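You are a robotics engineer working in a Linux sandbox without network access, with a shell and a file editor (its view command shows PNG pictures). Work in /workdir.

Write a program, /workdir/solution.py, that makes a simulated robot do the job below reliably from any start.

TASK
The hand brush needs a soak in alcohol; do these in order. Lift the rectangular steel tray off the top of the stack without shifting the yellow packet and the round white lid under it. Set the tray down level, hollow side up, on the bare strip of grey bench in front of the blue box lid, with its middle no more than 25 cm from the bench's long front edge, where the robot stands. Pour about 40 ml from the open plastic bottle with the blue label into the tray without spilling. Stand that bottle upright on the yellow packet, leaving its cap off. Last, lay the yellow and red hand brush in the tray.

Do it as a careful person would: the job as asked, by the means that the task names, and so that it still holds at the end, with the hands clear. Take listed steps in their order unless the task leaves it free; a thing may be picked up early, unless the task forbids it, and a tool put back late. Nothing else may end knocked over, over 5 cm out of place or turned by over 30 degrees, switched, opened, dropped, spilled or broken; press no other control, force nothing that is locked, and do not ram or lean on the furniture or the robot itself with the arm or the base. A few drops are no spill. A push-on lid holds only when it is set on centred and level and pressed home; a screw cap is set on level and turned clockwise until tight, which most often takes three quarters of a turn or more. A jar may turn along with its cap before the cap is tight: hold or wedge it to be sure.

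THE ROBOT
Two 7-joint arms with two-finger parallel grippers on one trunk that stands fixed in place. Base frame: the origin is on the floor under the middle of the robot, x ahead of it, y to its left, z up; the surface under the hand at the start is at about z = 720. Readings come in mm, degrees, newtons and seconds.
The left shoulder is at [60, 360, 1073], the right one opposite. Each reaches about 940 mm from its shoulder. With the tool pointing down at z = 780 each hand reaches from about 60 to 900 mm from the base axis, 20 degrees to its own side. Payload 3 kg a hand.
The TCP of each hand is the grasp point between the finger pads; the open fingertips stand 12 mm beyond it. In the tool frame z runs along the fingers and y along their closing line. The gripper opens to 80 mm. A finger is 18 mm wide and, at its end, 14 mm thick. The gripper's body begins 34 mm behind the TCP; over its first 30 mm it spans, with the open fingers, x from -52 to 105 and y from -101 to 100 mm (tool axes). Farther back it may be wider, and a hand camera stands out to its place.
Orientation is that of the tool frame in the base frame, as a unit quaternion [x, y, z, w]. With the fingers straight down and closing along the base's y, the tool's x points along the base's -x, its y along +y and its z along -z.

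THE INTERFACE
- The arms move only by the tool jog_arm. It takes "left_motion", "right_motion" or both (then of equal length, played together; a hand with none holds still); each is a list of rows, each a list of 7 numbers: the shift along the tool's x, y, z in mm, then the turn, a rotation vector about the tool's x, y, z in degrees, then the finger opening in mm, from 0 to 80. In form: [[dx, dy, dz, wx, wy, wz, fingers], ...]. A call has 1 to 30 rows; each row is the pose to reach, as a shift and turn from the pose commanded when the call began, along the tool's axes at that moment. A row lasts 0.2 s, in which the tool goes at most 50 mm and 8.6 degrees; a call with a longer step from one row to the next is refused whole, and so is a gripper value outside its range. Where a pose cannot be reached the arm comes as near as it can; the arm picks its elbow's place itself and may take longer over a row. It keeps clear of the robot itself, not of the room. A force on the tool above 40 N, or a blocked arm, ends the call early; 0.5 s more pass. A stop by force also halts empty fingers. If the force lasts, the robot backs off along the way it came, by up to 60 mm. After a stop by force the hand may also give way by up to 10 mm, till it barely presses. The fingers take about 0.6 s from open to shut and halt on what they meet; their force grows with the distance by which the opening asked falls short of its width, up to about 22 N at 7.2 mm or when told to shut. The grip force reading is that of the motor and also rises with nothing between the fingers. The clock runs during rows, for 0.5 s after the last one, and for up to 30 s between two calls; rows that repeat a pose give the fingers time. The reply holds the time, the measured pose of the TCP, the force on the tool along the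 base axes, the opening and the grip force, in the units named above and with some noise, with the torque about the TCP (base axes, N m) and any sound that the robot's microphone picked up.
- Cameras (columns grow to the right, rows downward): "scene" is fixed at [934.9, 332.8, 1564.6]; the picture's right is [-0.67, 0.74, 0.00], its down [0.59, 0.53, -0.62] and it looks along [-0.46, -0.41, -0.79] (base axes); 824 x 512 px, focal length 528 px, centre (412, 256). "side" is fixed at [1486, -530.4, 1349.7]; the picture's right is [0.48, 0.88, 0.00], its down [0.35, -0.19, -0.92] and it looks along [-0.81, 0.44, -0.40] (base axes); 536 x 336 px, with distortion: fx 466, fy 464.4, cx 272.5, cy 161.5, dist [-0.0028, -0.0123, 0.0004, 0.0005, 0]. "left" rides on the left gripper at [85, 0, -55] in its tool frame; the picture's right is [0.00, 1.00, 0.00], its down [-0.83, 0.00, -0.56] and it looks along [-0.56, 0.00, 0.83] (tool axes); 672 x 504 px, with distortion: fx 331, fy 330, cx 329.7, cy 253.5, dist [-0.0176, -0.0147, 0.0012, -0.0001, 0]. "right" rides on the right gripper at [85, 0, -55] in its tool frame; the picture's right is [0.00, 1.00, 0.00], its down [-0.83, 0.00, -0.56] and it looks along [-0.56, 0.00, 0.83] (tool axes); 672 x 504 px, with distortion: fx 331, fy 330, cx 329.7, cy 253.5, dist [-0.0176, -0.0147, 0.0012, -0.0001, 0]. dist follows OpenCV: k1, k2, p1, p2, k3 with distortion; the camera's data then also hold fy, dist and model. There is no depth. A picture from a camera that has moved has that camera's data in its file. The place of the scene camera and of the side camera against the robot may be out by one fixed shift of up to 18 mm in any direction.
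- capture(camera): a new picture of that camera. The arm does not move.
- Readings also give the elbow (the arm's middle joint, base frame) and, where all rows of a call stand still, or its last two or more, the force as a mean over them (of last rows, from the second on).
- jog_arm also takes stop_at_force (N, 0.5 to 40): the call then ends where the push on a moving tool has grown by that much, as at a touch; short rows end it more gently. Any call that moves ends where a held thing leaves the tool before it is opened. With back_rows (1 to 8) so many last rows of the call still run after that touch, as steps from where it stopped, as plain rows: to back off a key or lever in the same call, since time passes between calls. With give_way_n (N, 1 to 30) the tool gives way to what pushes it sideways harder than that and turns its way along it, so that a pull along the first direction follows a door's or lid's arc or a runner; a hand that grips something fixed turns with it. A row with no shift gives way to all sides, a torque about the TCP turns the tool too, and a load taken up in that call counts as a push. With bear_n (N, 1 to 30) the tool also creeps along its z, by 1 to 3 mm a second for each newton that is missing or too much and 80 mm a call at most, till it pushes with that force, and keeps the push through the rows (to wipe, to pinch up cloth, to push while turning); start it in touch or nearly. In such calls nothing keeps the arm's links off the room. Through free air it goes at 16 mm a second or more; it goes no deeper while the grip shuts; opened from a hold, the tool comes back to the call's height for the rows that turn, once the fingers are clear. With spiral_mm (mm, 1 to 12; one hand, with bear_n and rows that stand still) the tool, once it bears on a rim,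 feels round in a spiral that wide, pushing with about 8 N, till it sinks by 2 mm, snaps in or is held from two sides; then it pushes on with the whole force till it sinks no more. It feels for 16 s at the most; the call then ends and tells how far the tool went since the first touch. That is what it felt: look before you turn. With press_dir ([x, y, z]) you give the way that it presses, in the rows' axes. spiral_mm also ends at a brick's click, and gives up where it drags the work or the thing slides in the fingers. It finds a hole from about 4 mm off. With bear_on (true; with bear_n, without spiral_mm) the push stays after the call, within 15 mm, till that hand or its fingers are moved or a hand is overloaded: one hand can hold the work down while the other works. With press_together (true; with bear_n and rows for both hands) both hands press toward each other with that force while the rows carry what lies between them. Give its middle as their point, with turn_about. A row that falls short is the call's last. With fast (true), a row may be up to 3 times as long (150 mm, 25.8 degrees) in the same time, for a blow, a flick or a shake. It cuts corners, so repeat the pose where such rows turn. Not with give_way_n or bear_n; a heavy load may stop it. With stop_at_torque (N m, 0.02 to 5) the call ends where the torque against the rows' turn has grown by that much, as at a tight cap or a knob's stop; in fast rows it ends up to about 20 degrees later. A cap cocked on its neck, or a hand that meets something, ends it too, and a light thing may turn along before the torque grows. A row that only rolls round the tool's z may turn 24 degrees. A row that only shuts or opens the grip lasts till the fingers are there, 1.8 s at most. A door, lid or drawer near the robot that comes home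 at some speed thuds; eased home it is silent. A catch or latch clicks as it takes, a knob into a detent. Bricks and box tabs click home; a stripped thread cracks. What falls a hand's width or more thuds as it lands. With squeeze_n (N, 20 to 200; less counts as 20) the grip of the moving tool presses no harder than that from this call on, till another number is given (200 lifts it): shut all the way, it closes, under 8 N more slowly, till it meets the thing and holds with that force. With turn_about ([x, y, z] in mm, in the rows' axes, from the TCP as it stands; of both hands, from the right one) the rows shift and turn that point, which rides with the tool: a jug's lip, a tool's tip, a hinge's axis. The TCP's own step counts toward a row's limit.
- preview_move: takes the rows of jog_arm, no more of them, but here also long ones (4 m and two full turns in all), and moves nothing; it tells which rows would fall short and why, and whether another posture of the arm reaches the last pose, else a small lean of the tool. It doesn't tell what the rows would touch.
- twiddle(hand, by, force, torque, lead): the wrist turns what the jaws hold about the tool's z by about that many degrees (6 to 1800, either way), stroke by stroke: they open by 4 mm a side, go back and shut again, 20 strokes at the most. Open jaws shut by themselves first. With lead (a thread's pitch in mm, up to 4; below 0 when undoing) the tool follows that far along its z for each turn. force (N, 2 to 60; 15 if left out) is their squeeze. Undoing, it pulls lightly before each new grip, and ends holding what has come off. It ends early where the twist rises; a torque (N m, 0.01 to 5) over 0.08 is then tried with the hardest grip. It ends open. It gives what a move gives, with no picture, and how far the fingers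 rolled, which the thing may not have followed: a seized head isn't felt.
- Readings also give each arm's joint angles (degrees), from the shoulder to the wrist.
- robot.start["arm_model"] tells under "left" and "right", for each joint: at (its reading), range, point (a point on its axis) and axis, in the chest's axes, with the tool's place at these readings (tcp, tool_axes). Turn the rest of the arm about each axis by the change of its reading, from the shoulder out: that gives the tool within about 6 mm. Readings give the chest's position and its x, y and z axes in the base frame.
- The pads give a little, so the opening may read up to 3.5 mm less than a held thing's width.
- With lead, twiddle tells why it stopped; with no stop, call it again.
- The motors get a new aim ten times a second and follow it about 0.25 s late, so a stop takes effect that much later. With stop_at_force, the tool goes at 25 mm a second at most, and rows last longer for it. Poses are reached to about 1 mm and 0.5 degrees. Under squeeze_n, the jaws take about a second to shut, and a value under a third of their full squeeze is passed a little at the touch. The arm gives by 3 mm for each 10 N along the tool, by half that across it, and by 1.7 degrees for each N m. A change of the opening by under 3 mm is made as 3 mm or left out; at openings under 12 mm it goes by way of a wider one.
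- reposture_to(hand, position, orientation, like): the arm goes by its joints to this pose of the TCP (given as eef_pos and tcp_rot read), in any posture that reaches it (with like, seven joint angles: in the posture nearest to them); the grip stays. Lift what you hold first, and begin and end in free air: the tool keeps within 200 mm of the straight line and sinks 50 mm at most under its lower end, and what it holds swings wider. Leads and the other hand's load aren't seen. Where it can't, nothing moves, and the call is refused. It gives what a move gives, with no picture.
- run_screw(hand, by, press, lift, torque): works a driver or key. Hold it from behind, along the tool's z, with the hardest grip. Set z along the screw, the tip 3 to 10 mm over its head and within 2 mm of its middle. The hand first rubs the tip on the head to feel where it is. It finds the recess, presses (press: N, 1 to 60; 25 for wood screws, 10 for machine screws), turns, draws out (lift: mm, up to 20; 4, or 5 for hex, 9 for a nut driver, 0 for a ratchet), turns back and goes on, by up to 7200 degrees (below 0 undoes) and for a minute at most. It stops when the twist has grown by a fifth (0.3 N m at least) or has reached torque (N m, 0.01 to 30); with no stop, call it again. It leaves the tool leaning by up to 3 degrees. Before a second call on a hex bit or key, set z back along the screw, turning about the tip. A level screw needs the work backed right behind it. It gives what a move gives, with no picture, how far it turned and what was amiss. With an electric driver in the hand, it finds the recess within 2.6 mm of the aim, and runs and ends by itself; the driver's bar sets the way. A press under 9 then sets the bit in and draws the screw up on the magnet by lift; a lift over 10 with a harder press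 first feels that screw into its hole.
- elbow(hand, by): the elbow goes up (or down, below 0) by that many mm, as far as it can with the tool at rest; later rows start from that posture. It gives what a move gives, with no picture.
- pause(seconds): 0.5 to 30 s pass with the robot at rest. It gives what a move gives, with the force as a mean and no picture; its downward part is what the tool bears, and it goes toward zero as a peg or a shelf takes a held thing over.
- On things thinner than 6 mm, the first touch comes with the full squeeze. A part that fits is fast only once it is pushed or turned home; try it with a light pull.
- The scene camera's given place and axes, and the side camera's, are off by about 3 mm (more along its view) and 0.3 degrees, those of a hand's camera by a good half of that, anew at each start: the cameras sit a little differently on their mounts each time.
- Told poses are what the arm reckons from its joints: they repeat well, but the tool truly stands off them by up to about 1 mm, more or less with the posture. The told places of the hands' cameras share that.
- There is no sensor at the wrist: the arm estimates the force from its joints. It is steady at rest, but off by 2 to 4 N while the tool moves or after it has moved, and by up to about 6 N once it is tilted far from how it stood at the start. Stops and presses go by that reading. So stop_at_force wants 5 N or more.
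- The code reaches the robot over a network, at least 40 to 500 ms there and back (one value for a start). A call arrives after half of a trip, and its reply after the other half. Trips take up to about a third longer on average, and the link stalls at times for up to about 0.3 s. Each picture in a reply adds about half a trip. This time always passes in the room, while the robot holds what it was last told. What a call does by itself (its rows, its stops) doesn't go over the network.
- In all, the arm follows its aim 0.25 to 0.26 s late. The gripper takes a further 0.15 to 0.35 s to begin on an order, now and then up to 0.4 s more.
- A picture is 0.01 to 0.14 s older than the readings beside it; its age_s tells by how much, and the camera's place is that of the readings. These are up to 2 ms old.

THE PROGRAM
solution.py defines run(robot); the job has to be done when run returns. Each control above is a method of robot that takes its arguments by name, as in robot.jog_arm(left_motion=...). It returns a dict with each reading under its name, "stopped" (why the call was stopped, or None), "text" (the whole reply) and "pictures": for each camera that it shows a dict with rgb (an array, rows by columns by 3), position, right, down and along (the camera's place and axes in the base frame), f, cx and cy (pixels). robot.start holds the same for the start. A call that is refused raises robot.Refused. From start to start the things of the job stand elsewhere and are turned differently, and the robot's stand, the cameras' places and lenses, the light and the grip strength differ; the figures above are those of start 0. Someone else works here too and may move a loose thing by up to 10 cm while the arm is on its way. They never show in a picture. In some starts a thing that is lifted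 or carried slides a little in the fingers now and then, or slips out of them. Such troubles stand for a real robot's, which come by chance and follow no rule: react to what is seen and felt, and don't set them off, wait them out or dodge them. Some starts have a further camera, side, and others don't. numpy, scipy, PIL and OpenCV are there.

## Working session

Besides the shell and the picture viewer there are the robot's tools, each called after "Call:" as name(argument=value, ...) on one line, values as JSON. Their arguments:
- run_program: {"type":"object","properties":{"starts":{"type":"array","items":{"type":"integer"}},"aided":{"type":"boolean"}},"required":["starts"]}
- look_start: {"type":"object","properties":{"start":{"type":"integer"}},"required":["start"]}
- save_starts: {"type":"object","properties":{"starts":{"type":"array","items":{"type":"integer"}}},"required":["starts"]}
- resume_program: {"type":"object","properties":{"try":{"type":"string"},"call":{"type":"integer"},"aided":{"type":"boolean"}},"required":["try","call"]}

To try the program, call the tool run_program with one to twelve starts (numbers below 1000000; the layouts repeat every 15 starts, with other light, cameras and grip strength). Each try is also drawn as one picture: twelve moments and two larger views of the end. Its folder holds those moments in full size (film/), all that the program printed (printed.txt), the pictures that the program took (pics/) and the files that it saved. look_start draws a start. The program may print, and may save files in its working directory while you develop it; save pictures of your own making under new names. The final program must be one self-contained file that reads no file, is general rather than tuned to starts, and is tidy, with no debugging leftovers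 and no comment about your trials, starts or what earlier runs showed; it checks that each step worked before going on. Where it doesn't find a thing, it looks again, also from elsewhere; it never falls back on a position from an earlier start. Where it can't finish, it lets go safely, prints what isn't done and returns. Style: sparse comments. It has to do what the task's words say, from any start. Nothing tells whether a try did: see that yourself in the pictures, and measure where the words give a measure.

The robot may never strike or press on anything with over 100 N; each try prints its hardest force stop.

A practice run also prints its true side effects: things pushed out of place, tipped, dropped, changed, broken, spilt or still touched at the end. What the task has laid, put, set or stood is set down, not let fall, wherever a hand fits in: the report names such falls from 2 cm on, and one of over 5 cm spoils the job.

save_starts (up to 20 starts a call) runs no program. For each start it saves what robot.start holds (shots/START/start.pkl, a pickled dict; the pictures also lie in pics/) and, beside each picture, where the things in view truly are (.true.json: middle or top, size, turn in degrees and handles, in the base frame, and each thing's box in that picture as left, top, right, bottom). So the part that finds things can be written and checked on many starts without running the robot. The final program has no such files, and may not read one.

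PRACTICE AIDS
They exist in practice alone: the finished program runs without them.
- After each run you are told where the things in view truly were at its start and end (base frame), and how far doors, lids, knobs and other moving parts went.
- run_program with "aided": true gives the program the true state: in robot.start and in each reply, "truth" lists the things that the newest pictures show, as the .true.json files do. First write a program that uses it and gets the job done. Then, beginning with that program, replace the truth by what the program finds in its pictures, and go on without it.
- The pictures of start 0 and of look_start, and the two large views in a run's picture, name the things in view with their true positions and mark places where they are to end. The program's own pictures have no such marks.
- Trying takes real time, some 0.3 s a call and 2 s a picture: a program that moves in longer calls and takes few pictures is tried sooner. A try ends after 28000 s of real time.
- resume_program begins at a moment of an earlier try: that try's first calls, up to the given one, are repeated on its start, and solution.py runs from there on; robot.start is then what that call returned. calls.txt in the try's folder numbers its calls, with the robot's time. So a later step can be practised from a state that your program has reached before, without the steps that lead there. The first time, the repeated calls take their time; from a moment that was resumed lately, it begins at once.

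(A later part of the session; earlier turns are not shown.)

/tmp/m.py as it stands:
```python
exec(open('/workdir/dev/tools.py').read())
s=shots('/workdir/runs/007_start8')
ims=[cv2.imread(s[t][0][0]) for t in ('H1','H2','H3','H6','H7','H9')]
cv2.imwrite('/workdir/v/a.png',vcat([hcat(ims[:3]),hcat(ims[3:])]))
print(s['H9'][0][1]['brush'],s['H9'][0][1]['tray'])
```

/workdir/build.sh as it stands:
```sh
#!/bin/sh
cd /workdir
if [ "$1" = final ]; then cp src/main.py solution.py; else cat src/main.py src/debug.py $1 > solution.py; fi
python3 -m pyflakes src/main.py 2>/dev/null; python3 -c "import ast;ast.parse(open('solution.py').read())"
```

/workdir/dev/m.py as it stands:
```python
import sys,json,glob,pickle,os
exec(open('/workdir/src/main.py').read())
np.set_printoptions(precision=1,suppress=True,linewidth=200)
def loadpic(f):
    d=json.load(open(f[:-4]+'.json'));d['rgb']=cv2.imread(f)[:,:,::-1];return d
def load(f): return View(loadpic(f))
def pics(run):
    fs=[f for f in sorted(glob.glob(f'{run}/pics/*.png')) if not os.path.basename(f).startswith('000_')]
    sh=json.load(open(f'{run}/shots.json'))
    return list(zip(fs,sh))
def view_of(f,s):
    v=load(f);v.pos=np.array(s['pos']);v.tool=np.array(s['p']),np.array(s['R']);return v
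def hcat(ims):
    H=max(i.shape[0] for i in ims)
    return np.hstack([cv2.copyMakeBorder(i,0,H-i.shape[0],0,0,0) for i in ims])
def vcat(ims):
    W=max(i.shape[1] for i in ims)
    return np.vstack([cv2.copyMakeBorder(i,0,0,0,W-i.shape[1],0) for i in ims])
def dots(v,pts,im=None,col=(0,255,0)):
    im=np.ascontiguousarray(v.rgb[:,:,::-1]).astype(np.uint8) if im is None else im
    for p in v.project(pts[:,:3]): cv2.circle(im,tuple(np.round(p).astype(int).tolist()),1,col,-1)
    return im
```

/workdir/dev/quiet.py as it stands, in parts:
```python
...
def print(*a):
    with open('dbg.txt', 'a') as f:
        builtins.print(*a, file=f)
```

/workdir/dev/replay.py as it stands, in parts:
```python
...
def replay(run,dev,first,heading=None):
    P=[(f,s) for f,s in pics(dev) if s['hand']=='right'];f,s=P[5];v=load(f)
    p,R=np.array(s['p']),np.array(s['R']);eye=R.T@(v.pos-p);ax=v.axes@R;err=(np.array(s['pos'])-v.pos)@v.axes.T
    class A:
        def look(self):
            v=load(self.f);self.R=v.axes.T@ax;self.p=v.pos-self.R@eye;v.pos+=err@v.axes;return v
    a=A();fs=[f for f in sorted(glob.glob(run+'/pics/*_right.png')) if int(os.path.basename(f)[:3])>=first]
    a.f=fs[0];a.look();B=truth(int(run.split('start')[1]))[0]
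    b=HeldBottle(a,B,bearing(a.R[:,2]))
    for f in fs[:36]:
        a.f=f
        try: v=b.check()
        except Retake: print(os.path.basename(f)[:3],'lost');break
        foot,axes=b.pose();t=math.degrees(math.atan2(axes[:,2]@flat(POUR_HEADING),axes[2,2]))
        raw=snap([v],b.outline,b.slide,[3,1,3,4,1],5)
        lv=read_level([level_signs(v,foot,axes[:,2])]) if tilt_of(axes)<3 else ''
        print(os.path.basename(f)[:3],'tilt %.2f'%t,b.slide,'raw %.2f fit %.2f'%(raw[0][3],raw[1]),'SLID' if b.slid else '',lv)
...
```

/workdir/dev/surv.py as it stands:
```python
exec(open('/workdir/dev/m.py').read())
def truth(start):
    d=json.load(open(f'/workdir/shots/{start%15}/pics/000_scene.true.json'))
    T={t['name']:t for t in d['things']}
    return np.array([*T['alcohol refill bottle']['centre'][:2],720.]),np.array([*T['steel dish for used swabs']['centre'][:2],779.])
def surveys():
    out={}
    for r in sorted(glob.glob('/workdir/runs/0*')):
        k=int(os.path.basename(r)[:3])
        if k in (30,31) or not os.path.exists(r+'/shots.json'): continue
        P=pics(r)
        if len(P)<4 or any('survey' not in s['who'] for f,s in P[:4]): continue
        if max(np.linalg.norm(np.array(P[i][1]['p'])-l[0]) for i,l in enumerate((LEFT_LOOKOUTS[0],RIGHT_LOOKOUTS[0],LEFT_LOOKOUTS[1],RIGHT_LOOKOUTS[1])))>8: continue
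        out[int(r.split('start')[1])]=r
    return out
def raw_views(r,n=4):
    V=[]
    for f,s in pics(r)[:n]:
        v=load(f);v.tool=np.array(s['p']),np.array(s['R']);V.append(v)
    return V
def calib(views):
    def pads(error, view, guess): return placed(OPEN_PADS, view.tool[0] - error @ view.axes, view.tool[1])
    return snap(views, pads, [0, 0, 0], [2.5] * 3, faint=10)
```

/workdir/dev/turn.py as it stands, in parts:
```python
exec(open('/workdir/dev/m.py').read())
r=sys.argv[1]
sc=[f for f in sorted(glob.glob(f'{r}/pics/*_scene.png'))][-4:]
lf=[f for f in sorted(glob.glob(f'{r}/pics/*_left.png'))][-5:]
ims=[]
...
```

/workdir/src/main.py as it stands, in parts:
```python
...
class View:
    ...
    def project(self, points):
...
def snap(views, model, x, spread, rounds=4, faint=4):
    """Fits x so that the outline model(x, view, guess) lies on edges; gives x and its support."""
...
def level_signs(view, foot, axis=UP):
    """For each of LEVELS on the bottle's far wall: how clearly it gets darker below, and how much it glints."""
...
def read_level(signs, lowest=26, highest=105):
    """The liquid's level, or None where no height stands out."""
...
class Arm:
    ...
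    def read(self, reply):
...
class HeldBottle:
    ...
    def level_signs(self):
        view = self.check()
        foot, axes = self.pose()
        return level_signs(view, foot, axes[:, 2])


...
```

Call:
run_program(starts=[40159,40160,40161,40162,40163,40164,40165,40166,40167,40168,40169,40170])

```text
start 40159: the program ran to its end; ended at 142 s after 104 calls; force stops 0; side effects: none; picture: runs/059_start40159/film.png
truly, at the start (base frame, mm): steel dish for used swabs middle [380.0, 50.0, 771.0], turned -90.0 degrees; bench front top [378.0, 220.0, 720.0], turned -90.0 degrees; alcohol refill bottle middle [420.0, -232.0, 795.0], turned 78.0 degrees; yellow taped packet middle [380.0, 50.0, 747.0], turned -90.0 degrees; yellow hand brush middle [820.0, 112.0, 732.0], turned -73.0 degrees; blue screw cap middle [500.0, -200.0, 728.0], turned -90.0 degrees; black right sandal middle [716.0, 309.0, 760.0], turned 136.0 degrees; pale blue toothbrush middle [715.0, 141.0, 727.0], turned 95.0 degrees; white wipe middle [775.0, -41.0, 750.0], its own corners [[770.0, 37.0, 747.0], [708.0, -105.0, 721.0], [822.0, -129.0, 720.0], [794.0, 31.0, 744.0]], 58% lying open; yellow tape roll middle [780.0, 2.0, 735.0], turned -50.0 degrees; white pail lid middle [380.0, 50.0, 726.0], turned -90.0 degrees; steel pump dish middle [930.0, 292.0, 815.0], slid to -0.0 (shut 0.0, open 6.0); steel pump collar middle [930.0, 292.0, 768.0], turned -81.0 degrees
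truly, at the end (base frame, mm): steel dish for used swabs middle [403.0, 262.0, 729.0], turned -90.0 degrees; bench front top [378.0, 220.0, 720.0], turned -90.0 degrees; alcohol refill bottle middle [380.0, 47.0, 837.0], turned 103.0 degrees; yellow taped packet middle [380.0, 50.0, 747.0], turned -90.0 degrees; yellow hand brush middle [402.0, 284.0, 738.0], turned -90.0 degrees; blue screw cap middle [500.0, -200.0, 728.0], turned -90.0 degrees; cream brush cup middle [610.0, -520.0, 768.0], turned -90.0 degrees; black right sandal middle [716.0, 309.0, 760.0], turned 136.0 degrees
truly, parts that move: steel pump dish slides from 0 (shut) to 6 (open) mm: -0 at the start, -0 to -0 on the way, -0 at the end
Poured about 38 ml.
All steps are done.

start 40160: the program ran to its end; ended at 148 s after 105 calls; force stops 0; side effects: none; picture: runs/059_start40160/film.png
truly, at the start (base frame, mm): steel dish for used swabs middle [380.0, 0.0, 771.0], turned -90.0 degrees; bench front top [378.0, 170.0, 720.0], turned -90.0 degrees; alcohol refill bottle middle [402.0, -351.0, 795.0], turned 105.0 degrees; yellow taped packet middle [380.0, 0.0, 747.0], turned -90.0 degrees; yellow hand brush middle [820.0, 62.0, 732.0], turned -73.0 degrees; black right sandal middle [716.0, 259.0, 760.0], turned 136.0 degrees; blue screw cap middle [500.0, -250.0, 728.0], turned -90.0 degrees; pale blue toothbrush middle [715.0, 91.0, 727.0], turned 95.0 degrees; steel pump dish middle [930.0, 242.0, 815.0], slid to -0.0 (shut 0.0, open 6.0); steel pump collar middle [930.0, 242.0, 768.0], turned -81.0 degrees; cotton swab middle [868.0, 389.0, 747.0], turned -74.0 degrees; cotton swab middle [867.0, 384.0, 741.0], turned -66.0 degrees; cotton swab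 middle [865.0, 395.0, 743.0], turned -99.0 degrees; cotton swab middle [871.0, 386.0, 741.0], turned -66.0 degrees; cotton swab middle [870.0, 394.0, 743.0], turned -99.0 degrees; cotton swab middle [871.0, 380.0, 735.0], turned -51.0 degrees
truly, at the end (base frame, mm): steel dish for used swabs middle [404.0, 213.0, 729.0], turned -90.0 degrees; bench front top [378.0, 170.0, 720.0], turned -90.0 degrees; alcohol refill bottle middle [378.0, -3.0, 837.0], turned 125.0 degrees; yellow taped packet middle [380.0, 0.0, 747.0], turned -90.0 degrees; yellow hand brush middle [401.0, 237.0, 738.0], turned -91.0 degrees; blue screw cap middle [500.0, -250.0, 728.0], turned -90.0 degrees; cream brush cup middle [610.0, -570.0, 768.0], turned -90.0 degrees; black right sandal middle [716.0, 259.0, 760.0], turned 136.0 degrees
truly, parts that move: steel pump dish slides from 0 (shut) to 6 (open) mm: -0 at the start, -0 to -0 on the way, -0 at the end
Poured about 39 ml.
All steps are done.

start 40161: the program ran to its end; ended at 306 s after 224 calls; force stops 0; side effects: none; picture: runs/059_start40161/film.png
truly, at the start (base frame, mm): steel dish for used swabs middle [380.0, 0.0, 771.0], turned -90.0 degrees; bench front top [378.0, 170.0, 720.0], turned -90.0 degrees; alcohol refill bottle middle [362.0, -130.0, 795.0], turned 14.0 degrees; yellow taped packet middle [380.0, 0.0, 747.0], turned -90.0 degrees; yellow hand brush middle [820.0, 62.0, 732.0], turned -73.0 degrees; black right sandal middle [716.0, 259.0, 760.0], turned 136.0 degrees; pale blue toothbrush middle [715.0, 91.0, 727.0], turned 95.0 degrees; white wipe middle [775.0, -91.0, 750.0], its own corners [[769.0, -13.0, 747.0], [708.0, -155.0, 721.0], [822.0, -179.0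, 720.0], [794.0, -19.0, 744.0]], 58% lying open; blue screw cap middle [500.0, -250.0, 728.0], turned -90.0 degrees; steel pump dish middle [930.0, 242.0, 815.0], slid to -0.0 (shut 0.0, open 6.0); yellow tape roll middle [780.0, -48.0, 735.0], turned -50.0 degrees; steel pump collar middle [930.0, 242.0, 768.0], turned -81.0 degrees; cotton swab middle [868.0, 389.0, 747.0], turned -74.0 degrees; cotton swab middle [867.0, 384.0, 741.0], turned -66.0 degrees; cotton swab middle [865.0, 395.0, 743.0], turned -99.0 degrees; cotton swab middle [870.0, 394.0, 743.0], turned -99.0 degrees
truly, at the end (base frame, mm): steel dish for used swabs middle [402.0, 215.0, 729.0], turned -90.0 degrees; bench front top [378.0, 170.0, 720.0], turned -90.0 degrees; alcohol refill bottle middle [379.0, -7.0, 837.0], turned 33.0 degrees; yellow taped packet middle [380.0, 0.0, 747.0], turned -90.0 degrees; yellow hand brush middle [403.0, 238.0, 738.0], turned -90.0 degrees; blue screw cap middle [500.0, -250.0, 728.0], turned -90.0 degrees; cream brush cup middle [610.0, -570.0, 768.0], turned -90.0 degrees; black right sandal middle [716.0, 259.0, 760.0], turned 136.0 degrees
truly, parts that move: steel pump dish slides from 0 (shut) to 6 (open) mm: -0 at the start, -0 to -0 on the way, -0 at the end
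Poured about 41 ml.
All steps are done.

start 40162: the program ran to its end; ended at 158 s after 104 calls; force stops 0; side effects: none; picture: runs/059_start40162/film.png
truly, at the start (base frame, mm): steel dish for used swabs middle [380.0, 0.0, 771.0], turned -90.0 degrees; bench front top [378.0, 170.0, 720.0], turned -90.0 degrees; alcohol refill bottle middle [504.0, -39.0, 795.0], turned -101.0 degrees; yellow taped packet middle [380.0, 0.0, 747.0], turned -90.0 degrees; yellow hand brush middle [820.0, 62.0, 732.0], turned -73.0 degrees; black right sandal middle [716.0, 260.0, 760.0], turned 136.0 degrees; blue screw cap middle [500.0, -250.0, 728.0], turned -90.0 degrees; pale blue toothbrush middle [715.0, 91.0, 727.0], turned 95.0 degrees; steel pump dish middle [930.0, 242.0, 815.0], slid to -0.0 (shut 0.0, open 6.0); cotton swab middle [868.0, 389.0, 747.0], turned -74.0 degrees; cotton swab middle [865.0, 396.0, 743.0], turned -99.0 degrees; steel pump collar middle [930.0, 242.0, 768.0], turned -81.0 degrees; cotton swab middle [867.0, 384.0, 741.0], turned -66.0 degrees; cotton swab middle [870.0, 394.0, 743.0], turned -98.0 degrees; cotton swab middle [871.0, 386.0, 741.0], turned -66.0 degrees; cotton swab middle [876.0, 397.0, 746.0], turned -99.0 degrees
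truly, at the end (base frame, mm): steel dish for used swabs middle [407.0, 215.0, 729.0], turned -90.0 degrees; bench front top [378.0, 170.0, 720.0], turned -90.0 degrees; alcohol refill bottle middle [379.0, -4.0, 837.0], turned -57.0 degrees; yellow taped packet middle [380.0, 0.0, 747.0], turned -90.0 degrees; yellow hand brush middle [407.0, 239.0, 738.0], turned -91.0 degrees; blue screw cap middle [500.0, -250.0, 728.0], turned -90.0 degrees; cream brush cup middle [610.0, -570.0, 768.0], turned -90.0 degrees; black right sandal middle [716.0, 260.0, 760.0], turned 136.0 degrees
truly, parts that move: steel pump dish slides from 0 (shut) to 6 (open) mm: -0 at the start, -0 to -0 on the way, -0 at the end
Poured about 43 ml.
All steps are done.

start 40163: the program ran to its end; ended at 215 s after 141 calls; force stops 0; side effects: none; picture: runs/059_start40163/film.png
truly, at the start (base frame, mm): steel dish for used swabs middle [430.0, 50.0, 771.0], turned -90.0 degrees; bench front top [428.0, 220.0, 720.0], turned -90.0 degrees; alcohol refill bottle middle [383.0, -257.0, 795.0], turned 8.0 degrees; yellow taped packet middle [430.0, 50.0, 747.0], turned -90.0 degrees; yellow hand brush middle [870.0, 112.0, 732.0], turned -73.0 degrees; blue screw cap middle [550.0, -200.0, 728.0], turned -90.0 degrees; white wipe middle [825.0, -41.0, 750.0], its own corners [[820.0, 37.0, 747.0], [758.0, -105.0, 721.0], [872.0, -129.0, 720.0], [844.0, 31.0, 744.0]], 58% lying open; black right sandal middle [766.0, 310.0, 760.0], turned 136.0 degrees; yellow tape roll middle [830.0, 2.0, 735.0], turned -50.0 degrees; pale blue toothbrush middle [765.0, 141.0, 727.0], turned 95.0 degrees; white pail lid middle [430.0, 50.0, 726.0], turned -90.0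 degrees; steel pump dish middle [980.0, 292.0, 815.0], slid to -0.0 (shut 0.0, open 6.0); cream brush cup middle [660.0, -520.0, 768.0], turned -90.0 degrees
truly, at the end (base frame, mm): steel dish for used swabs middle [456.0, 263.0, 729.0], turned -90.0 degrees; bench front top [428.0, 220.0, 720.0], turned -90.0 degrees; alcohol refill bottle middle [428.0, 49.0, 837.0], turned 15.0 degrees; yellow taped packet middle [430.0, 50.0, 747.0], turned -90.0 degrees; yellow hand brush middle [454.0, 285.0, 738.0], turned -91.0 degrees; blue screw cap middle [550.0, -200.0, 728.0], turned -90.0 degrees; cream brush cup middle [660.0, -520.0, 768.0], turned -90.0 degrees; black right sandal middle [766.0, 310.0, 760.0], turned 136.0 degrees
truly, parts that move: steel pump dish slides from 0 (shut) to 6 (open) mm: -0 at the start, -0 to -0 on the way, -0 at the end
Poured about 42 ml.
All steps are done.

start 40164: the program ran to its end; ended at 236 s after 178 calls; force stops 0; side effects: none; picture: runs/059_start40164/film.png
truly, at the start (base frame, mm): steel dish for used swabs middle [430.0, 50.0, 771.0], turned -90.0 degrees; bench front top [428.0, 220.0, 720.0], turned -90.0 degrees; alcohol refill bottle middle [387.0, -306.0, 795.0], turned 5.0 degrees; yellow taped packet middle [430.0, 50.0, 747.0], turned -90.0 degrees; yellow hand brush middle [870.0, 112.0, 732.0], turned -73.0 degrees; blue screw cap middle [550.0, -200.0, 728.0], turned -90.0 degrees; cream brush cup middle [660.0, -520.0, 768.0], turned -90.0 degrees; black right sandal middle [766.0, 310.0, 760.0], turned 136.0 degrees; white pail lid middle [430.0, 50.0, 726.0], turned -90.0 degrees; pale blue toothbrush middle [765.0, 141.0, 727.0], turned 95.0 degrees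; white wipe middle [825.0, -41.0, 750.0], its own corners [[820.0, 37.0, 747.0], [758.0, -105.0, 721.0], [872.0, -129.0, 720.0], [844.0, 31.0, 744.0]], 58% lying open; sponge middle [800.0, -560.0, 736.0]
truly, at the end (base frame, mm): steel dish for used swabs middle [454.0, 264.0, 729.0], turned -90.0 degrees; bench front top [428.0, 220.0, 720.0], turned -90.0 degrees; alcohol refill bottle middle [430.0, 50.0, 837.0], turned 9.0 degrees; yellow taped packet middle [430.0, 50.0, 747.0], turned -90.0 degrees; yellow hand brush middle [453.0, 285.0, 738.0], turned -92.0 degrees; blue screw cap middle [550.0, -200.0, 728.0], turned -90.0 degrees; cream brush cup middle [660.0, -520.0, 768.0], turned -90.0 degrees; black right sandal middle [766.0, 310.0, 760.0], turned 136.0 degrees
truly, parts that move: steel pump dish slides from 0 (shut) to 6 (open) mm: -0 at the start, -0 to -0 on the way, -0 at the end
Poured about 63 ml.
All steps are done.

start 40165: the program ran to its end; ended at 164 s after 104 calls; force stops 0; side effects: none; picture: runs/059_start40165/film.png
truly, at the start (base frame, mm): steel dish for used swabs middle [380.0, 0.0, 771.0], turned -90.0 degrees; bench front top [378.0, 170.0, 720.0], turned -90.0 degrees; alcohol refill bottle middle [469.0, -382.0, 795.0], turned -85.0 degrees; yellow taped packet middle [380.0, 0.0, 747.0], turned -90.0 degrees; yellow hand brush middle [820.0, 62.0, 732.0], turned -73.0 degrees; blue screw cap middle [500.0, -250.0, 728.0], turned -90.0 degrees; white pail lid middle [380.0, 0.0, 726.0], turned -90.0 degrees; pale blue toothbrush middle [715.0, 91.0, 727.0], turned 95.0 degrees; black right sandal middle [716.0, 259.0, 760.0], turned 136.0 degrees
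truly, at the end (base frame, mm): steel dish for used swabs middle [404.0, 212.0, 729.0], turned -90.0 degrees; bench front top [378.0, 170.0, 720.0], turned -90.0 degrees; alcohol refill bottle middle [380.0, 0.0, 837.0], turned -50.0 degrees; yellow taped packet middle [380.0, 0.0, 747.0], turned -90.0 degrees; yellow hand brush middle [403.0, 236.0, 738.0], turned -91.0 degrees; blue screw cap middle [500.0, -250.0, 728.0], turned -90.0 degrees; cream brush cup middle [610.0, -570.0, 768.0], turned -90.0 degrees; black right sandal middle [716.0, 259.0, 760.0], turned 136.0 degrees
truly, parts that move: steel pump dish slides from 0 (shut) to 6 (open) mm: -0 at the start, -0 to -0 on the way, -0 at the end
Poured about 42 ml.
All steps are done.

start 40166: the program ran to its end; ended at 160 s after 104 calls; force stops 0; side effects: none; picture: runs/059_start40166/film.png
truly, at the start (base frame, mm): steel dish for used swabs middle [380.0, 0.0, 771.0], turned -90.0 degrees; bench front top [378.0, 170.0, 720.0], turned -90.0 degrees; alcohol refill bottle middle [287.0, -350.0, 795.0], turned 156.0 degrees; yellow taped packet middle [380.0, 0.0, 747.0], turned -90.0 degrees; yellow hand brush middle [820.0, 62.0, 732.0], turned -73.0 degrees; white pail lid middle [380.0, 0.0, 726.0], turned -90.0 degrees; pale blue toothbrush middle [715.0, 91.0, 727.0], turned 95.0 degrees; black right sandal middle [716.0, 259.0, 760.0], turned 136.0 degrees; blue screw cap middle [500.0, -250.0, 728.0], turned -90.0 degrees; white wipe middle [775.0, -91.0, 750.0], its own corners [[769.0, -13.0, 747.0], [708.0, -155.0, 721.0], [822.0, -179.0, 720.0], [794.0, -19.0, 744.0]], 58% lying open; yellow tape roll middle [780.0, -48.0, 735.0], turned -50.0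 degrees
truly, at the end (base frame, mm): steel dish for used swabs middle [406.0, 215.0, 729.0], turned -90.0 degrees; bench front top [378.0, 170.0, 720.0], turned -90.0 degrees; alcohol refill bottle middle [377.0, -3.0, 837.0], turned 160.0 degrees; yellow taped packet middle [380.0, 0.0, 747.0], turned -90.0 degrees; yellow hand brush middle [405.0, 237.0, 738.0], turned -91.0 degrees; blue screw cap middle [500.0, -250.0, 728.0], turned -90.0 degrees; cream brush cup middle [610.0, -570.0, 768.0], turned -90.0 degrees; black right sandal middle [716.0, 259.0, 760.0], turned 136.0 degrees
truly, parts that move: steel pump dish slides from 0 (shut) to 6 (open) mm: -0 at the start, -0 to -0 on the way, -0 at the end
Poured about 37 ml.
All steps are done.

start 40167: the program ran to its end; ended at 144 s after 105 calls; force stops 0; side effects: none; picture: runs/059_start40167/film.png
truly, at the start (base frame, mm): steel dish for used swabs middle [380.0, -50.0, 771.0], turned -90.0 degrees; bench front top [378.0, 120.0, 720.0], turned -90.0 degrees; alcohol refill bottle middle [348.0, -279.0, 795.0], turned 98.0 degrees; yellow taped packet middle [380.0, -50.0, 747.0], turned -90.0 degrees; yellow hand brush middle [820.0, 12.0, 732.0], turned -73.0 degrees; blue screw cap middle [500.0, -300.0, 728.0], turned -90.0 degrees; black right sandal middle [716.0, 210.0, 760.0], turned 136.0 degrees; white wipe middle [775.0, -141.0, 750.0], its own corners [[770.0, -63.0, 747.0], [708.0, -205.0, 721.0], [822.0, -229.0, 720.0], [794.0, -69.0, 744.0]], 58% lying open; pale blue toothbrush middle [715.0, 41.0, 727.0], turned 95.0 degrees; yellow tape roll middle [780.0, -98.0, 735.0], turned -50.0 degrees; white pail lid middle [380.0, -50.0, 726.0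], turned -90.0 degrees; steel pump dish middle [930.0, 192.0, 815.0], slid to -0.0 (shut 0.0, open 6.0); steel pump collar middle [930.0, 192.0, 768.0], turned -81.0 degrees; cream brush cup middle [610.0, -620.0, 768.0], turned -90.0 degrees; cotton swab middle [868.0, 339.0, 747.0], turned -74.0 degrees; cotton swab middle [867.0, 334.0, 741.0], turned -66.0 degrees
truly, at the end (base frame, mm): steel dish for used swabs middle [404.0, 165.0, 729.0], turned -90.0 degrees; bench front top [378.0, 120.0, 720.0], turned -90.0 degrees; alcohol refill bottle middle [380.0, -54.0, 837.0], turned 111.0 degrees; yellow taped packet middle [380.0, -50.0, 747.0], turned -90.0 degrees; yellow hand brush middle [405.0, 189.0, 738.0], turned -91.0 degrees; blue screw cap middle [500.0, -300.0, 728.0], turned -90.0 degrees; cream brush cup middle [610.0, -620.0, 768.0], turned -90.0 degrees; white pail lid middle [380.0, -50.0, 726.0], turned -90.0 degrees
truly, parts that move: steel pump dish slides from 0 (shut) to 6 (open) mm: -0 at the start, -0 to -0 on the way, -0 at the end
Poured about 39 ml.
All steps are done.

start 40168: the program ran to its end; ended at 166 s after 117 calls; force stops 0; side effects: none; picture: runs/059_start40168/film.png
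truly, at the start (base frame, mm): steel dish for used swabs middle [380.0, 0.0, 771.0], turned -90.0 degrees; bench front top [378.0, 170.0, 720.0], turned -90.0 degrees; alcohol refill bottle middle [346.0, -385.0, 795.0], turned -36.0 degrees; yellow taped packet middle [380.0, 0.0, 747.0], turned -90.0 degrees; yellow hand brush middle [820.0, 62.0, 732.0], turned -73.0 degrees; blue screw cap middle [500.0, -250.0, 728.0], turned -90.0 degrees; black right sandal middle [716.0, 259.0, 760.0], turned 136.0 degrees; pale blue toothbrush middle [715.0, 91.0, 727.0], turned 95.0 degrees; white wipe middle [775.0, -91.0, 750.0], its own corners [[769.0, -13.0, 747.0], [708.0, -155.0, 721.0], [822.0, -179.0, 720.0], [794.0, -19.0, 744.0]], 58% lying open; cream brush cup middle [610.0, -570.0, 768.0], turned -90.0 degrees; white pail lid middle [380.0, 0.0, 726.0], turned -90.0 degrees; steel pump dish middle [930.0, 242.0, 815.0], slid to -0.0 (shut 0.0, open 6.0); yellow tape roll middle [780.0, -48.0, 735.0], turned -50.0 degrees; steel pump collar middle [930.0, 242.0, 768.0], turned -81.0 degrees; cotton swab middle [868.0, 389.0, 747.0], turned -74.0 degrees; cotton swab middle [867.0, 384.0, 741.0], turned -66.0 degrees
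truly, at the end (base frame, mm): steel dish for used swabs middle [406.0, 215.0, 729.0], turned -90.0 degrees; bench front top [378.0, 170.0, 720.0], turned -90.0 degrees; alcohol refill bottle middle [377.0, -3.0, 837.0], turned -21.0 degrees; yellow taped packet middle [380.0, 0.0, 747.0], turned -90.0 degrees; yellow hand brush middle [404.0, 238.0, 738.0], turned -91.0 degrees; blue screw cap middle [500.0, -250.0, 728.0], turned -90.0 degrees; cream brush cup middle [610.0, -570.0, 768.0], turned -90.0 degrees; black right sandal middle [716.0, 259.0, 760.0], turned 136.0 degrees
truly, parts that move: steel pump dish slides from 0 (shut) to 6 (open) mm: -0 at the start, -0 to -0 on the way, -0 at the end
Poured about 38 ml.
All steps are done.

start 40169: the program ran to its end; ended at 152 s after 104 calls; force stops 0; side effects: none; picture: runs/059_start40169/film.png
truly, at the start (base frame, mm): steel dish for used swabs middle [380.0, 50.0, 771.0], turned -90.0 degrees; bench front top [378.0, 220.0, 720.0], turned -90.0 degrees; alcohol refill bottle middle [456.0, -298.0, 795.0], turned 76.0 degrees; yellow taped packet middle [380.0, 50.0, 747.0], turned -90.0 degrees; yellow hand brush middle [820.0, 112.0, 732.0], turned -73.0 degrees; black right sandal middle [716.0, 309.0, 760.0], turned 136.0 degrees; pale blue toothbrush middle [715.0, 141.0, 727.0], turned 95.0 degrees; steel pump dish middle [930.0, 292.0, 815.0], slid to -0.0 (shut 0.0, open 6.0); blue screw cap middle [500.0, -200.0, 728.0], turned -90.0 degrees; steel pump collar middle [930.0, 292.0, 768.0], turned -81.0 degrees; cotton swab middle [868.0, 439.0, 747.0], turned -74.0 degrees; cotton swab middle [867.0, 434.0, 741.0], turned -66.0 degrees; cotton swab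 middle [865.0, 445.0, 743.0], turned -99.0 degrees; cotton swab middle [871.0, 436.0, 741.0], turned -66.0 degrees; cotton swab middle [870.0, 444.0, 743.0], turned -99.0 degrees; cotton swab middle [871.0, 430.0, 735.0], turned -51.0 degrees
truly, at the end (base frame, mm): steel dish for used swabs middle [406.0, 264.0, 729.0], turned -90.0 degrees; bench front top [378.0, 220.0, 720.0], turned -90.0 degrees; alcohol refill bottle middle [378.0, 48.0, 837.0], turned 109.0 degrees; yellow taped packet middle [380.0, 50.0, 747.0], turned -90.0 degrees; yellow hand brush middle [404.0, 285.0, 738.0], turned -91.0 degrees; blue screw cap middle [500.0, -200.0, 728.0], turned -90.0 degrees; cream brush cup middle [610.0, -520.0, 768.0], turned -90.0 degrees; black right sandal middle [716.0, 309.0, 760.0], turned 136.0 degrees
truly, parts that move: steel pump dish slides from 0 (shut) to 6 (open) mm: -0 at the start, -0 to -0 on the way, -0 at the end
Poured about 36 ml.
All steps are done.

start 40170: the program ran to its end; ended at 153 s after 104 calls; force stops 0; side effects: none; picture: runs/059_start40170/film.png
truly, at the start (base frame, mm): steel dish for used swabs middle [380.0, 0.0, 771.0], turned -90.0 degrees; bench front top [378.0, 170.0, 720.0], turned -90.0 degrees; alcohol refill bottle middle [275.0, -195.0, 795.0], turned 88.0 degrees; yellow taped packet middle [380.0, 0.0, 747.0], turned -90.0 degrees; yellow hand brush middle [820.0, 62.0, 732.0], turned -73.0 degrees; blue screw cap middle [500.0, -250.0, 728.0], turned -90.0 degrees; black right sandal middle [716.0, 259.0, 760.0], turned 136.0 degrees; white pail lid middle [380.0, 0.0, 726.0], turned -90.0 degrees; pale blue toothbrush middle [715.0, 91.0, 727.0], turned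 95.0 degrees
truly, at the end (base frame, mm): steel dish for used swabs middle [406.0, 214.0, 729.0], turned -90.0 degrees; bench front top [378.0, 170.0, 720.0], turned -90.0 degrees; alcohol refill bottle middle [377.0, -4.0, 837.0], turned 89.0 degrees; yellow taped packet middle [380.0, 0.0, 747.0], turned -90.0 degrees; yellow hand brush middle [404.0, 235.0, 737.0], turned -90.0 degrees; blue screw cap middle [500.0, -250.0, 728.0], turned -90.0 degrees; cream brush cup middle [610.0, -570.0, 768.0], turned -90.0 degrees; black right sandal middle [716.0, 259.0, 760.0], turned 136.0 degrees
truly, parts that move: steel pump dish slides from 0 (shut) to 6 (open) mm: -0 at the start, -0 to -0 on the way, -0 at the end
Poured about 38 ml.
All steps are done.
```

```bash
cd /workdir; for s in 40164 40161 40163; do awk '{printf "%s", substr($4,1,1)} END{print ""}' runs/059_start$s/calls.txt; done; cat dev/replay.py; ls runs/059_start40164/pics | grep png | tr '\n' ' ' | sed 's/_right.png/r/g; s/_left.png/l/g'
```

```text
rrccrrccjccjjcjjjjjjjjjjjcjjcjcjcjcjcjccjjccjcjpcccjcjcjjjcjcjcjcjcjcjcjcjccjjccjcjpcccjcjcjjjcjcjcjcjcjcjcjcjccjjccjcjpcccjccjcjcjcjcpcjcjpccjccjcjjjcjcjcjcrcrcjcjcjjjjjjjjjjjcj
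rrccrrccjccjjcjjjjjjjjjccjjcjjjjjjjjjjcjjcjcjcjcjcjccjjccccjcjcjjjcjcjcjcjcjcjcjcjccjjccjcjcjjjcjcjcjcjcjcjcjcjccjjccjcjpcccjccjcjcjcjcpcjcjpccjccjcjjjcjcjcjcrcrcjcjcjjjjpjjjrcjcjcjjcjjjjjjjjjcrcjcjcjjjjjjjjjjjcjjjjjjjjjjjcj
rrccrrccjccjjcjjjjjjjjjjcjjcjcjcjcjcjccjjccjcjpcccjcjcjjjcjcjcjcjcjcjcjcjccjjccjcjpcccjccjcjcjcjcpcjcjpccjccjcjjjcjcjcjcrcrcjcjcjjjjjjjjjjjcj
exec(open('/workdir/dev/surv.py').read())
def replay(run,dev,first,heading=None):
    P=[(f,s) for f,s in pics(dev) if s['hand']=='right'];f,s=P[5];v=load(f)
    p,R=np.array(s['p']),np.array(s['R']);eye=R.T@(v.pos-p);ax=v.axes@R;err=(np.array(s['pos'])-v.pos)@v.axes.T
    class A:
        def look(self):
            v=load(self.f);self.R=v.axes.T@ax;self.p=v.pos-self.R@eye;v.pos+=err@v.axes;return v
    a=A();fs=[f for f in sorted(glob.glob(run+'/pics/*_right.png')) if int(os.path.basename(f)[:3])>=first]
    a.f=fs[0];a.look();B=truth(int(run.split('start')[1]))[0]
    b=HeldBottle(a,B,bearing(a.R[:,2]))
    for f in fs[:36]:
        a.f=f
        try: v=b.check()
        except Retake: print(os.path.basename(f)[:3],'lost');break
        foot,axes=b.pose();t=math.degrees(math.atan2(axes[:,2]@flat(POUR_HEADING),axes[2,2]))
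        raw=snap([v],b.outline,b.slide,[3,1,3,4,1],5)
        lv=read_level([level_signs(v,foot,axes[:,2])]) if tilt_of(axes)<3 else ''
        print(os.path.basename(f)[:3],'tilt %.2f'%t,b.slide,'raw %.2f fit %.2f'%(raw[0][3],raw[1]),'SLID' if b.slid else '',lv)
replay(sys.argv[1],sys.argv[2],int(sys.argv[3]))
000l 000r 000_scene.png 000_side.png 003l 004r 008l 009r 012l 013r 016l 032l 035r 038r 040r 042r 045r 047r 048r 052r 053l 056r 059r 060r 061l 064r 066r 071r 073r 076r 078r 080r 083r 085r 087r 090r 091r 094r 095l 098r 101r 102r 103l 106r 108r 113r 115r 117r 119r 122r 124r 126r 128r 131r 132r 135r 136l 139r 142r 143r 144l 147r 148l 150r 152r 155r 157r 159r 162r 165r 166r 168l 169r 171r 176r 178r 180r 182l 185l 187l 189l 191l 205l 
```

View /workdir/runs/059_start40164/film.png

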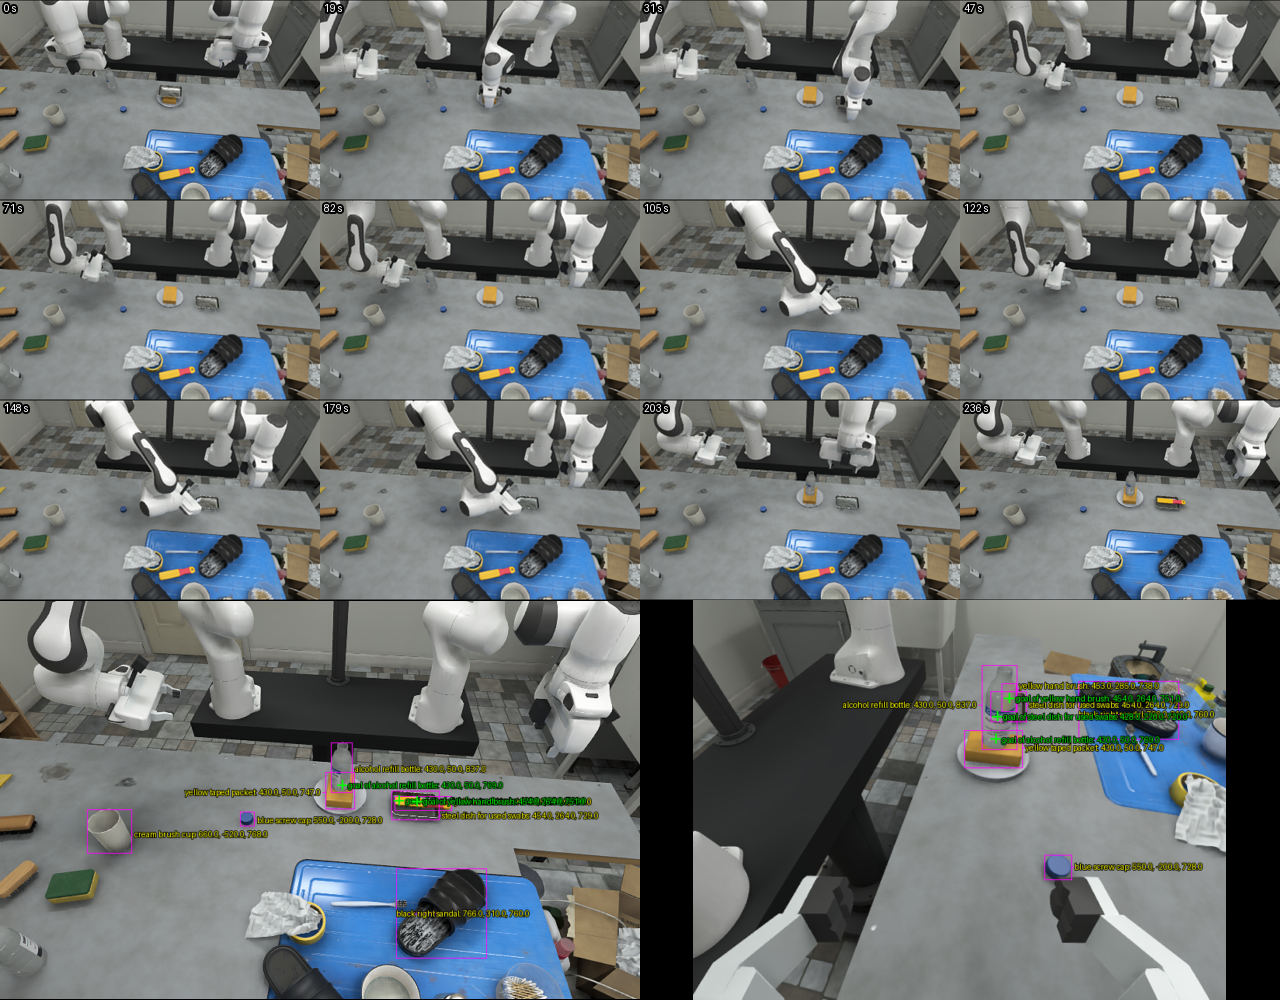

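```bash
cd /workdir; ./build.sh
```

```text
(no output)
```

Call:
run_program(starts=[40164])

```text
start 40164: the program ran to its end; ended at 150 s after 107 calls; force stops 0; side effects: none; picture: runs/060_start40164/film.png
truly, at the start (base frame, mm): steel dish for used swabs middle [430.0, 50.0, 771.0], turned -90.0 degrees; bench front top [428.0, 220.0, 720.0], turned -90.0 degrees; alcohol refill bottle middle [387.0, -306.0, 795.0], turned 5.0 degrees; yellow taped packet middle [430.0, 50.0, 747.0], turned -90.0 degrees; yellow hand brush middle [870.0, 112.0, 732.0], turned -73.0 degrees; blue screw cap middle [550.0, -200.0, 728.0], turned -90.0 degrees; cream brush cup middle [660.0, -520.0, 768.0], turned -90.0 degrees; black right sandal middle [766.0, 310.0, 760.0], turned 136.0 degrees; white pail lid middle [430.0, 50.0, 726.0], turned -90.0 degrees; pale blue toothbrush middle [765.0, 141.0, 727.0], turned 95.0 degrees; white wipe middle [825.0, -41.0, 750.0], its own corners [[820.0, 37.0, 747.0], [758.0, -105.0, 721.0], [872.0, -129.0, 720.0], [844.0, 31.0, 744.0]], 58% lying open; sponge middle [800.0, -560.0, 736.0]
truly, at the end (base frame, mm): steel dish for used swabs middle [455.0, 263.0, 729.0], turned -90.0 degrees; bench front top [428.0, 220.0, 720.0], turned -90.0 degrees; alcohol refill bottle middle [430.0, 51.0, 837.0], turned 15.0 degrees; yellow taped packet middle [430.0, 50.0, 747.0], turned -90.0 degrees; yellow hand brush middle [454.0, 285.0, 738.0], turned -90.0 degrees; blue screw cap middle [550.0, -200.0, 728.0], turned -90.0 degrees; cream brush cup middle [660.0, -520.0, 768.0], turned -90.0 degrees; black right sandal middle [766.0, 310.0, 760.0], turned 136.0 degrees
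truly, parts that move: steel pump dish slides from 0 (shut) to 6 (open) mm: -0 at the start, -0 to -0 on the way, -0 at the end
Poured about 36 ml.
All steps are done.
```

```bash
cd /workdir; grep "read_level\|tilt_leaving\|FINAL" runs/060_start40164/dbg.txt | tr '\n' ' '; echo; sed -i 's/for f in fs\[:36\]:/for f in fs[:int(sys.argv[4])]:/' dev/replay.py; python3 dev/replay.py runs/059_start40164 runs/060_start40164 47 8; echo; python3 dev/replay.py runs/059_start40164 runs/060_start40164 90 8; echo; python3 dev/replay.py runs/059_start40164 runs/060_start40164 131 18
```

```text
  > read_level 65.50   > tilt_leaving 86.02   > read_level 48.25   > read_level 49.25 FINAL LEVEL 49.25 
047 tilt 0.15 [-0.8 -3.2 -0.7  0.1 -0.5] raw 0.07 fit 0.45 SLID 65.5
048 tilt 0.15 [-0.8 -3.2 -0.7  0.1 -0.5] raw 0.09 fit 0.46  65.5
052 tilt -0.15 [-0.7 -3.2 -0.7  0.1 -0.5] raw 0.15 fit 0.49  65.25
056 tilt 2.90 [-7.3 -2.9  3.8 -2.6 -0.3] raw -2.66 fit 0.54 SLID 63.75
059 tilt 0.00 [-7.3 -2.9  3.7 -2.6 -0.3] raw -2.65 fit 0.52  64.5
060 tilt 0.00 [-7.3 -2.9  3.7 -2.6 -0.2] raw -2.60 fit 0.53  64.75
064 tilt 0.01 [-7.3 -2.9  3.7 -2.7 -0.3] raw -2.59 fit 0.47  64.75
066 tilt -0.43 [-7.3 -2.9  3.7 -2.6 -0.2] raw -2.65 fit 0.46  64.75

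090 tilt 0.05 [-0.5 -2.2 -0.3  0.2 -0.4] raw 0.20 fit 0.45 SLID 65.5
091 tilt 0.06 [-0.6 -2.2 -0.3  0.2 -0.4] raw 0.18 fit 0.45  65.5
094 tilt -0.20 [-0.5 -2.2 -0.3  0.2 -0.4] raw 0.22 fit 0.47  65.25
098 tilt 3.49 [-8.  -2.3  5.3 -3.6 -0.5] raw -3.68 fit 0.53 SLID 
101 tilt 0.08 [-8.  -2.3  5.3 -3.6 -0.5] raw -3.71 fit 0.53  64.5
102 tilt 0.13 [-8.  -2.3  5.3 -3.7 -0.5] raw -3.71 fit 0.53  64.5
106 tilt 0.34 [-8.  -2.3  5.3 -3.7 -0.5] raw -3.66 fit 0.47  64.5
108 tilt 0.31 [-8.  -2.3  5.3 -3.6 -0.5] raw -3.70 fit 0.46  65.25

131 tilt 0.09 [-0.5 -1.2 -0.4  0.1 -0.3] raw 0.11 fit 0.46 SLID 65.5
132 tilt 0.09 [-0.5 -1.2 -0.4  0.1 -0.3] raw 0.13 fit 0.46  65.5
135 tilt 0.05 [-0.5 -1.2 -0.5  0.1 -0.3] raw 0.11 fit 0.49  65.25
139 tilt -0.23 [-0.5 -1.2 -0.4  0.1 -0.3] raw 0.09 fit 0.51  65.0
142 tilt 0.06 [-0.5 -1.2 -0.4  0.1 -0.3] raw 0.14 fit 0.49  64.5
143 tilt 0.07 [-0.5 -1.2 -0.4  0.1 -0.3] raw 0.12 fit 0.52  64.75
147 tilt 49.82 [-0.5 -1.2 -0.4  0.1 -0.3] raw 0.18 fit 0.46  
150 tilt 66.28 [-0.5 -1.2 -0.4  0.1 -0.3] raw -0.28 fit 0.45  
152 tilt 78.14 [-0.5 -1.2 -0.4  0.1 -0.3] raw 0.25 fit 0.42  
155 tilt 83.21 [-0.5 -1.2 -0.4  0.1 -0.3] raw 0.05 fit 0.36  
157 tilt 86.12 [-0.5 -1.2 -0.4  0.1 -0.3] raw -0.13 fit 0.41  
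159 tilt 86.11 [-0.5 -1.2 -0.4  0.1 -0.3] raw 0.15 fit 0.40  
162 tilt -0.88 [-2.8 -1.9 -2.7  1.1 -1.8] raw 2.92 fit 0.49 SLID None
165 tilt -1.54 [-2.  -1.1 -4.8  2.8 -0.3] raw 2.84 fit 0.45 SLID 35.25
166 tilt -1.57 [-2.  -1.2 -4.8  2.9 -0.3] raw 2.88 fit 0.46  35.0
169 tilt -0.08 [-2.  -1.2 -4.8  2.9 -0.3] raw 2.86 fit 0.48  34.0
171 tilt 0.06 [-2.  -1.2 -4.8  2.9 -0.3] raw 2.95 fit 0.50  33.75
176 tilt -3.31 [ 1.1  3.1 -4.1  5.1  3.9] raw 5.41 fit 0.30 SLID 
```

```bash
cd /workdir; python3 - <<'E'
exec(open('/workdir/dev/m.py').read())
r='runs/059_start40164/pics/'
ims=[]
for n in ('143','157','159','162','165','171','178','180'):
    im=cv2.imread(r+n+'_right.png'); im=im[20:500,165:500].copy(); cv2.putText(im,n,(2,14),0,0.5,(0,255,0),1); ims.append(im)
cv2.imwrite('v/a.png',vcat([hcat(ims[:4]),hcat(ims[4:])]))
E
sed -n 124,146p runs/059_start40164/calls.txt | tr '\n' ';'
```

```text
124 156.2 s jog_arm;125 156.3 s capture;126 156.6 s capture;127 159.5 s jog_arm;128 159.7 s capture;129 162.3 s jog_arm;130 162.4 s capture;131 164.8 s jog_arm;132 165.0 s capture;133 166.9 s jog_arm;134 167.1 s capture;135 172.9 s pause;136 173.0 s capture;137 178.8 s jog_arm;138 178.9 s capture;139 179.9 s jog_arm;140 182.6 s pause;141 182.7 s capture;142 183.0 s capture;143 185.4 s jog_arm;144 185.5 s capture;145 185.8 s capture;146 186.8 s jog_arm;
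```

View /workdir/v/a.png

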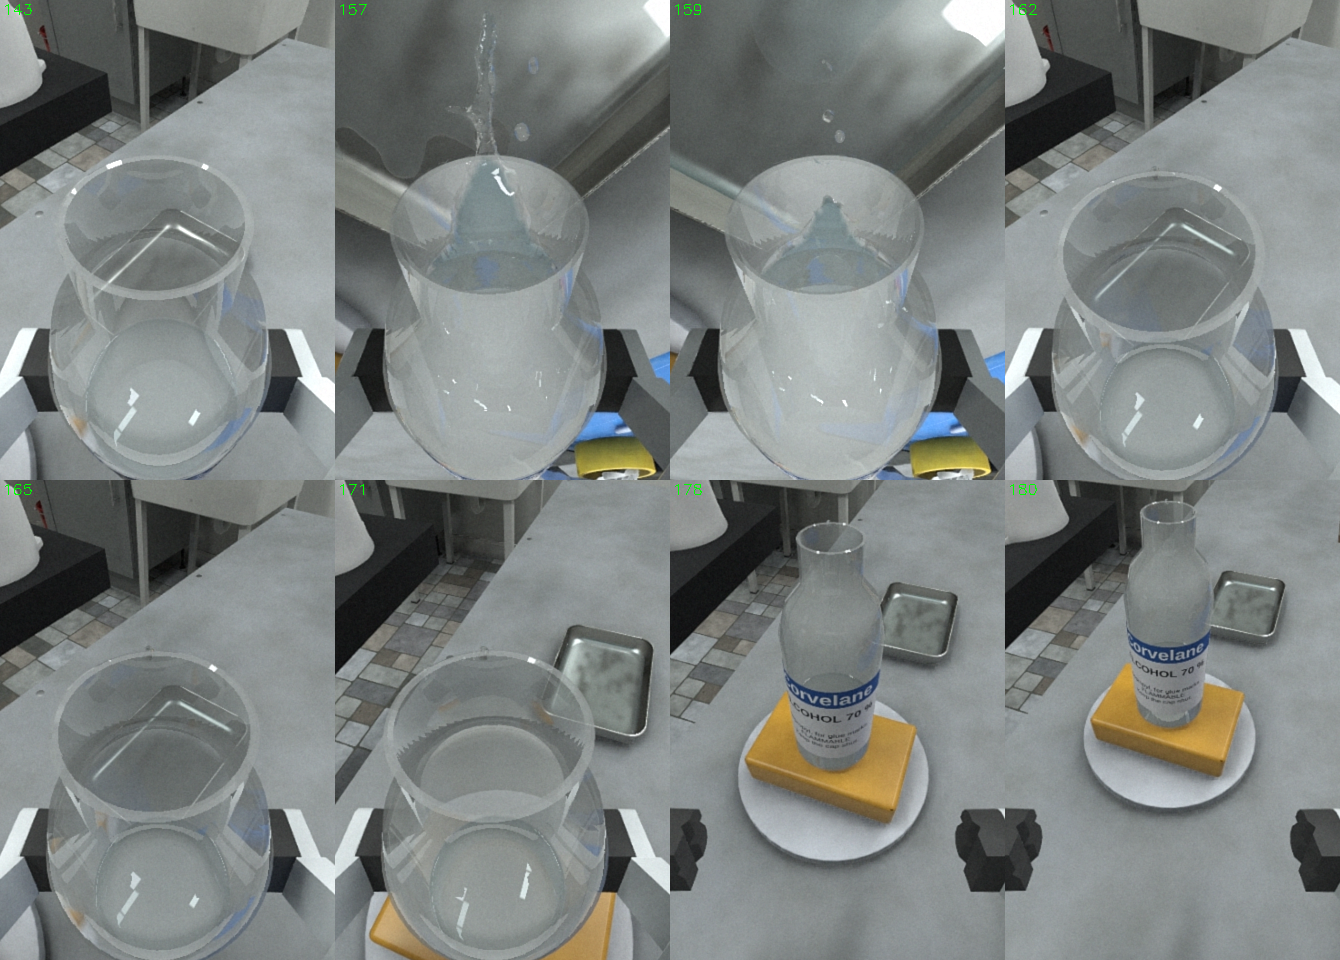

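```bash
cd /workdir; cat > dev/stand.py <<'E'
exec(open('/workdir/dev/m.py').read())
ims=[]
for run,foot in (('runs/059_start40164',[430,50,762.]),('runs/060_start40164',[430,51,762.])):
    fs=[f for f in sorted(glob.glob(run+'/pics/*_right.png'))][-3:]
    vs=[load(f) for f in fs]; S=[]
    for v,f in zip(vs,fs):
        ft,fit=snap([v],standing_bottle,foot,[3,3,3])
        s=level_signs(v,ft); S.append(s); print(run,ft,round(fit,2),read_level([s]))
        u=v.project(ft+np.array([[0,0,70.]]))[0].astype(int); k=int(np.linalg.norm(v.project(ft+np.array([[0,0,150.]]))[0]-v.project(ft[None])[0])*0.5)
        ims.append(cv2.resize(cv2.imread(f)[max(0,u[1]-k):u[1]+k,u[0]-k//2-8:u[0]+k//2+8],(224,400),interpolation=cv2.INTER_CUBIC))
    print(read_level(S))
cv2.imwrite('v/a.png',hcat(ims))
E
python3 dev/stand.py
```

```text
runs/059_start40164 [430.6  47.2 762.1] 0.44 48.0
runs/059_start40164 [430.3  47.7 762.2] 0.42 47.75
runs/059_start40164 [429.7  49.2 761.2] 0.39 48.25
48.0
runs/060_start40164 [430.5  47.7 762.1] 0.42 49.0
runs/060_start40164 [430.4  48.1 762.5] 0.46 48.75
runs/060_start40164 [429.7  48.6 761.7] 0.37 33.25
49.0
```

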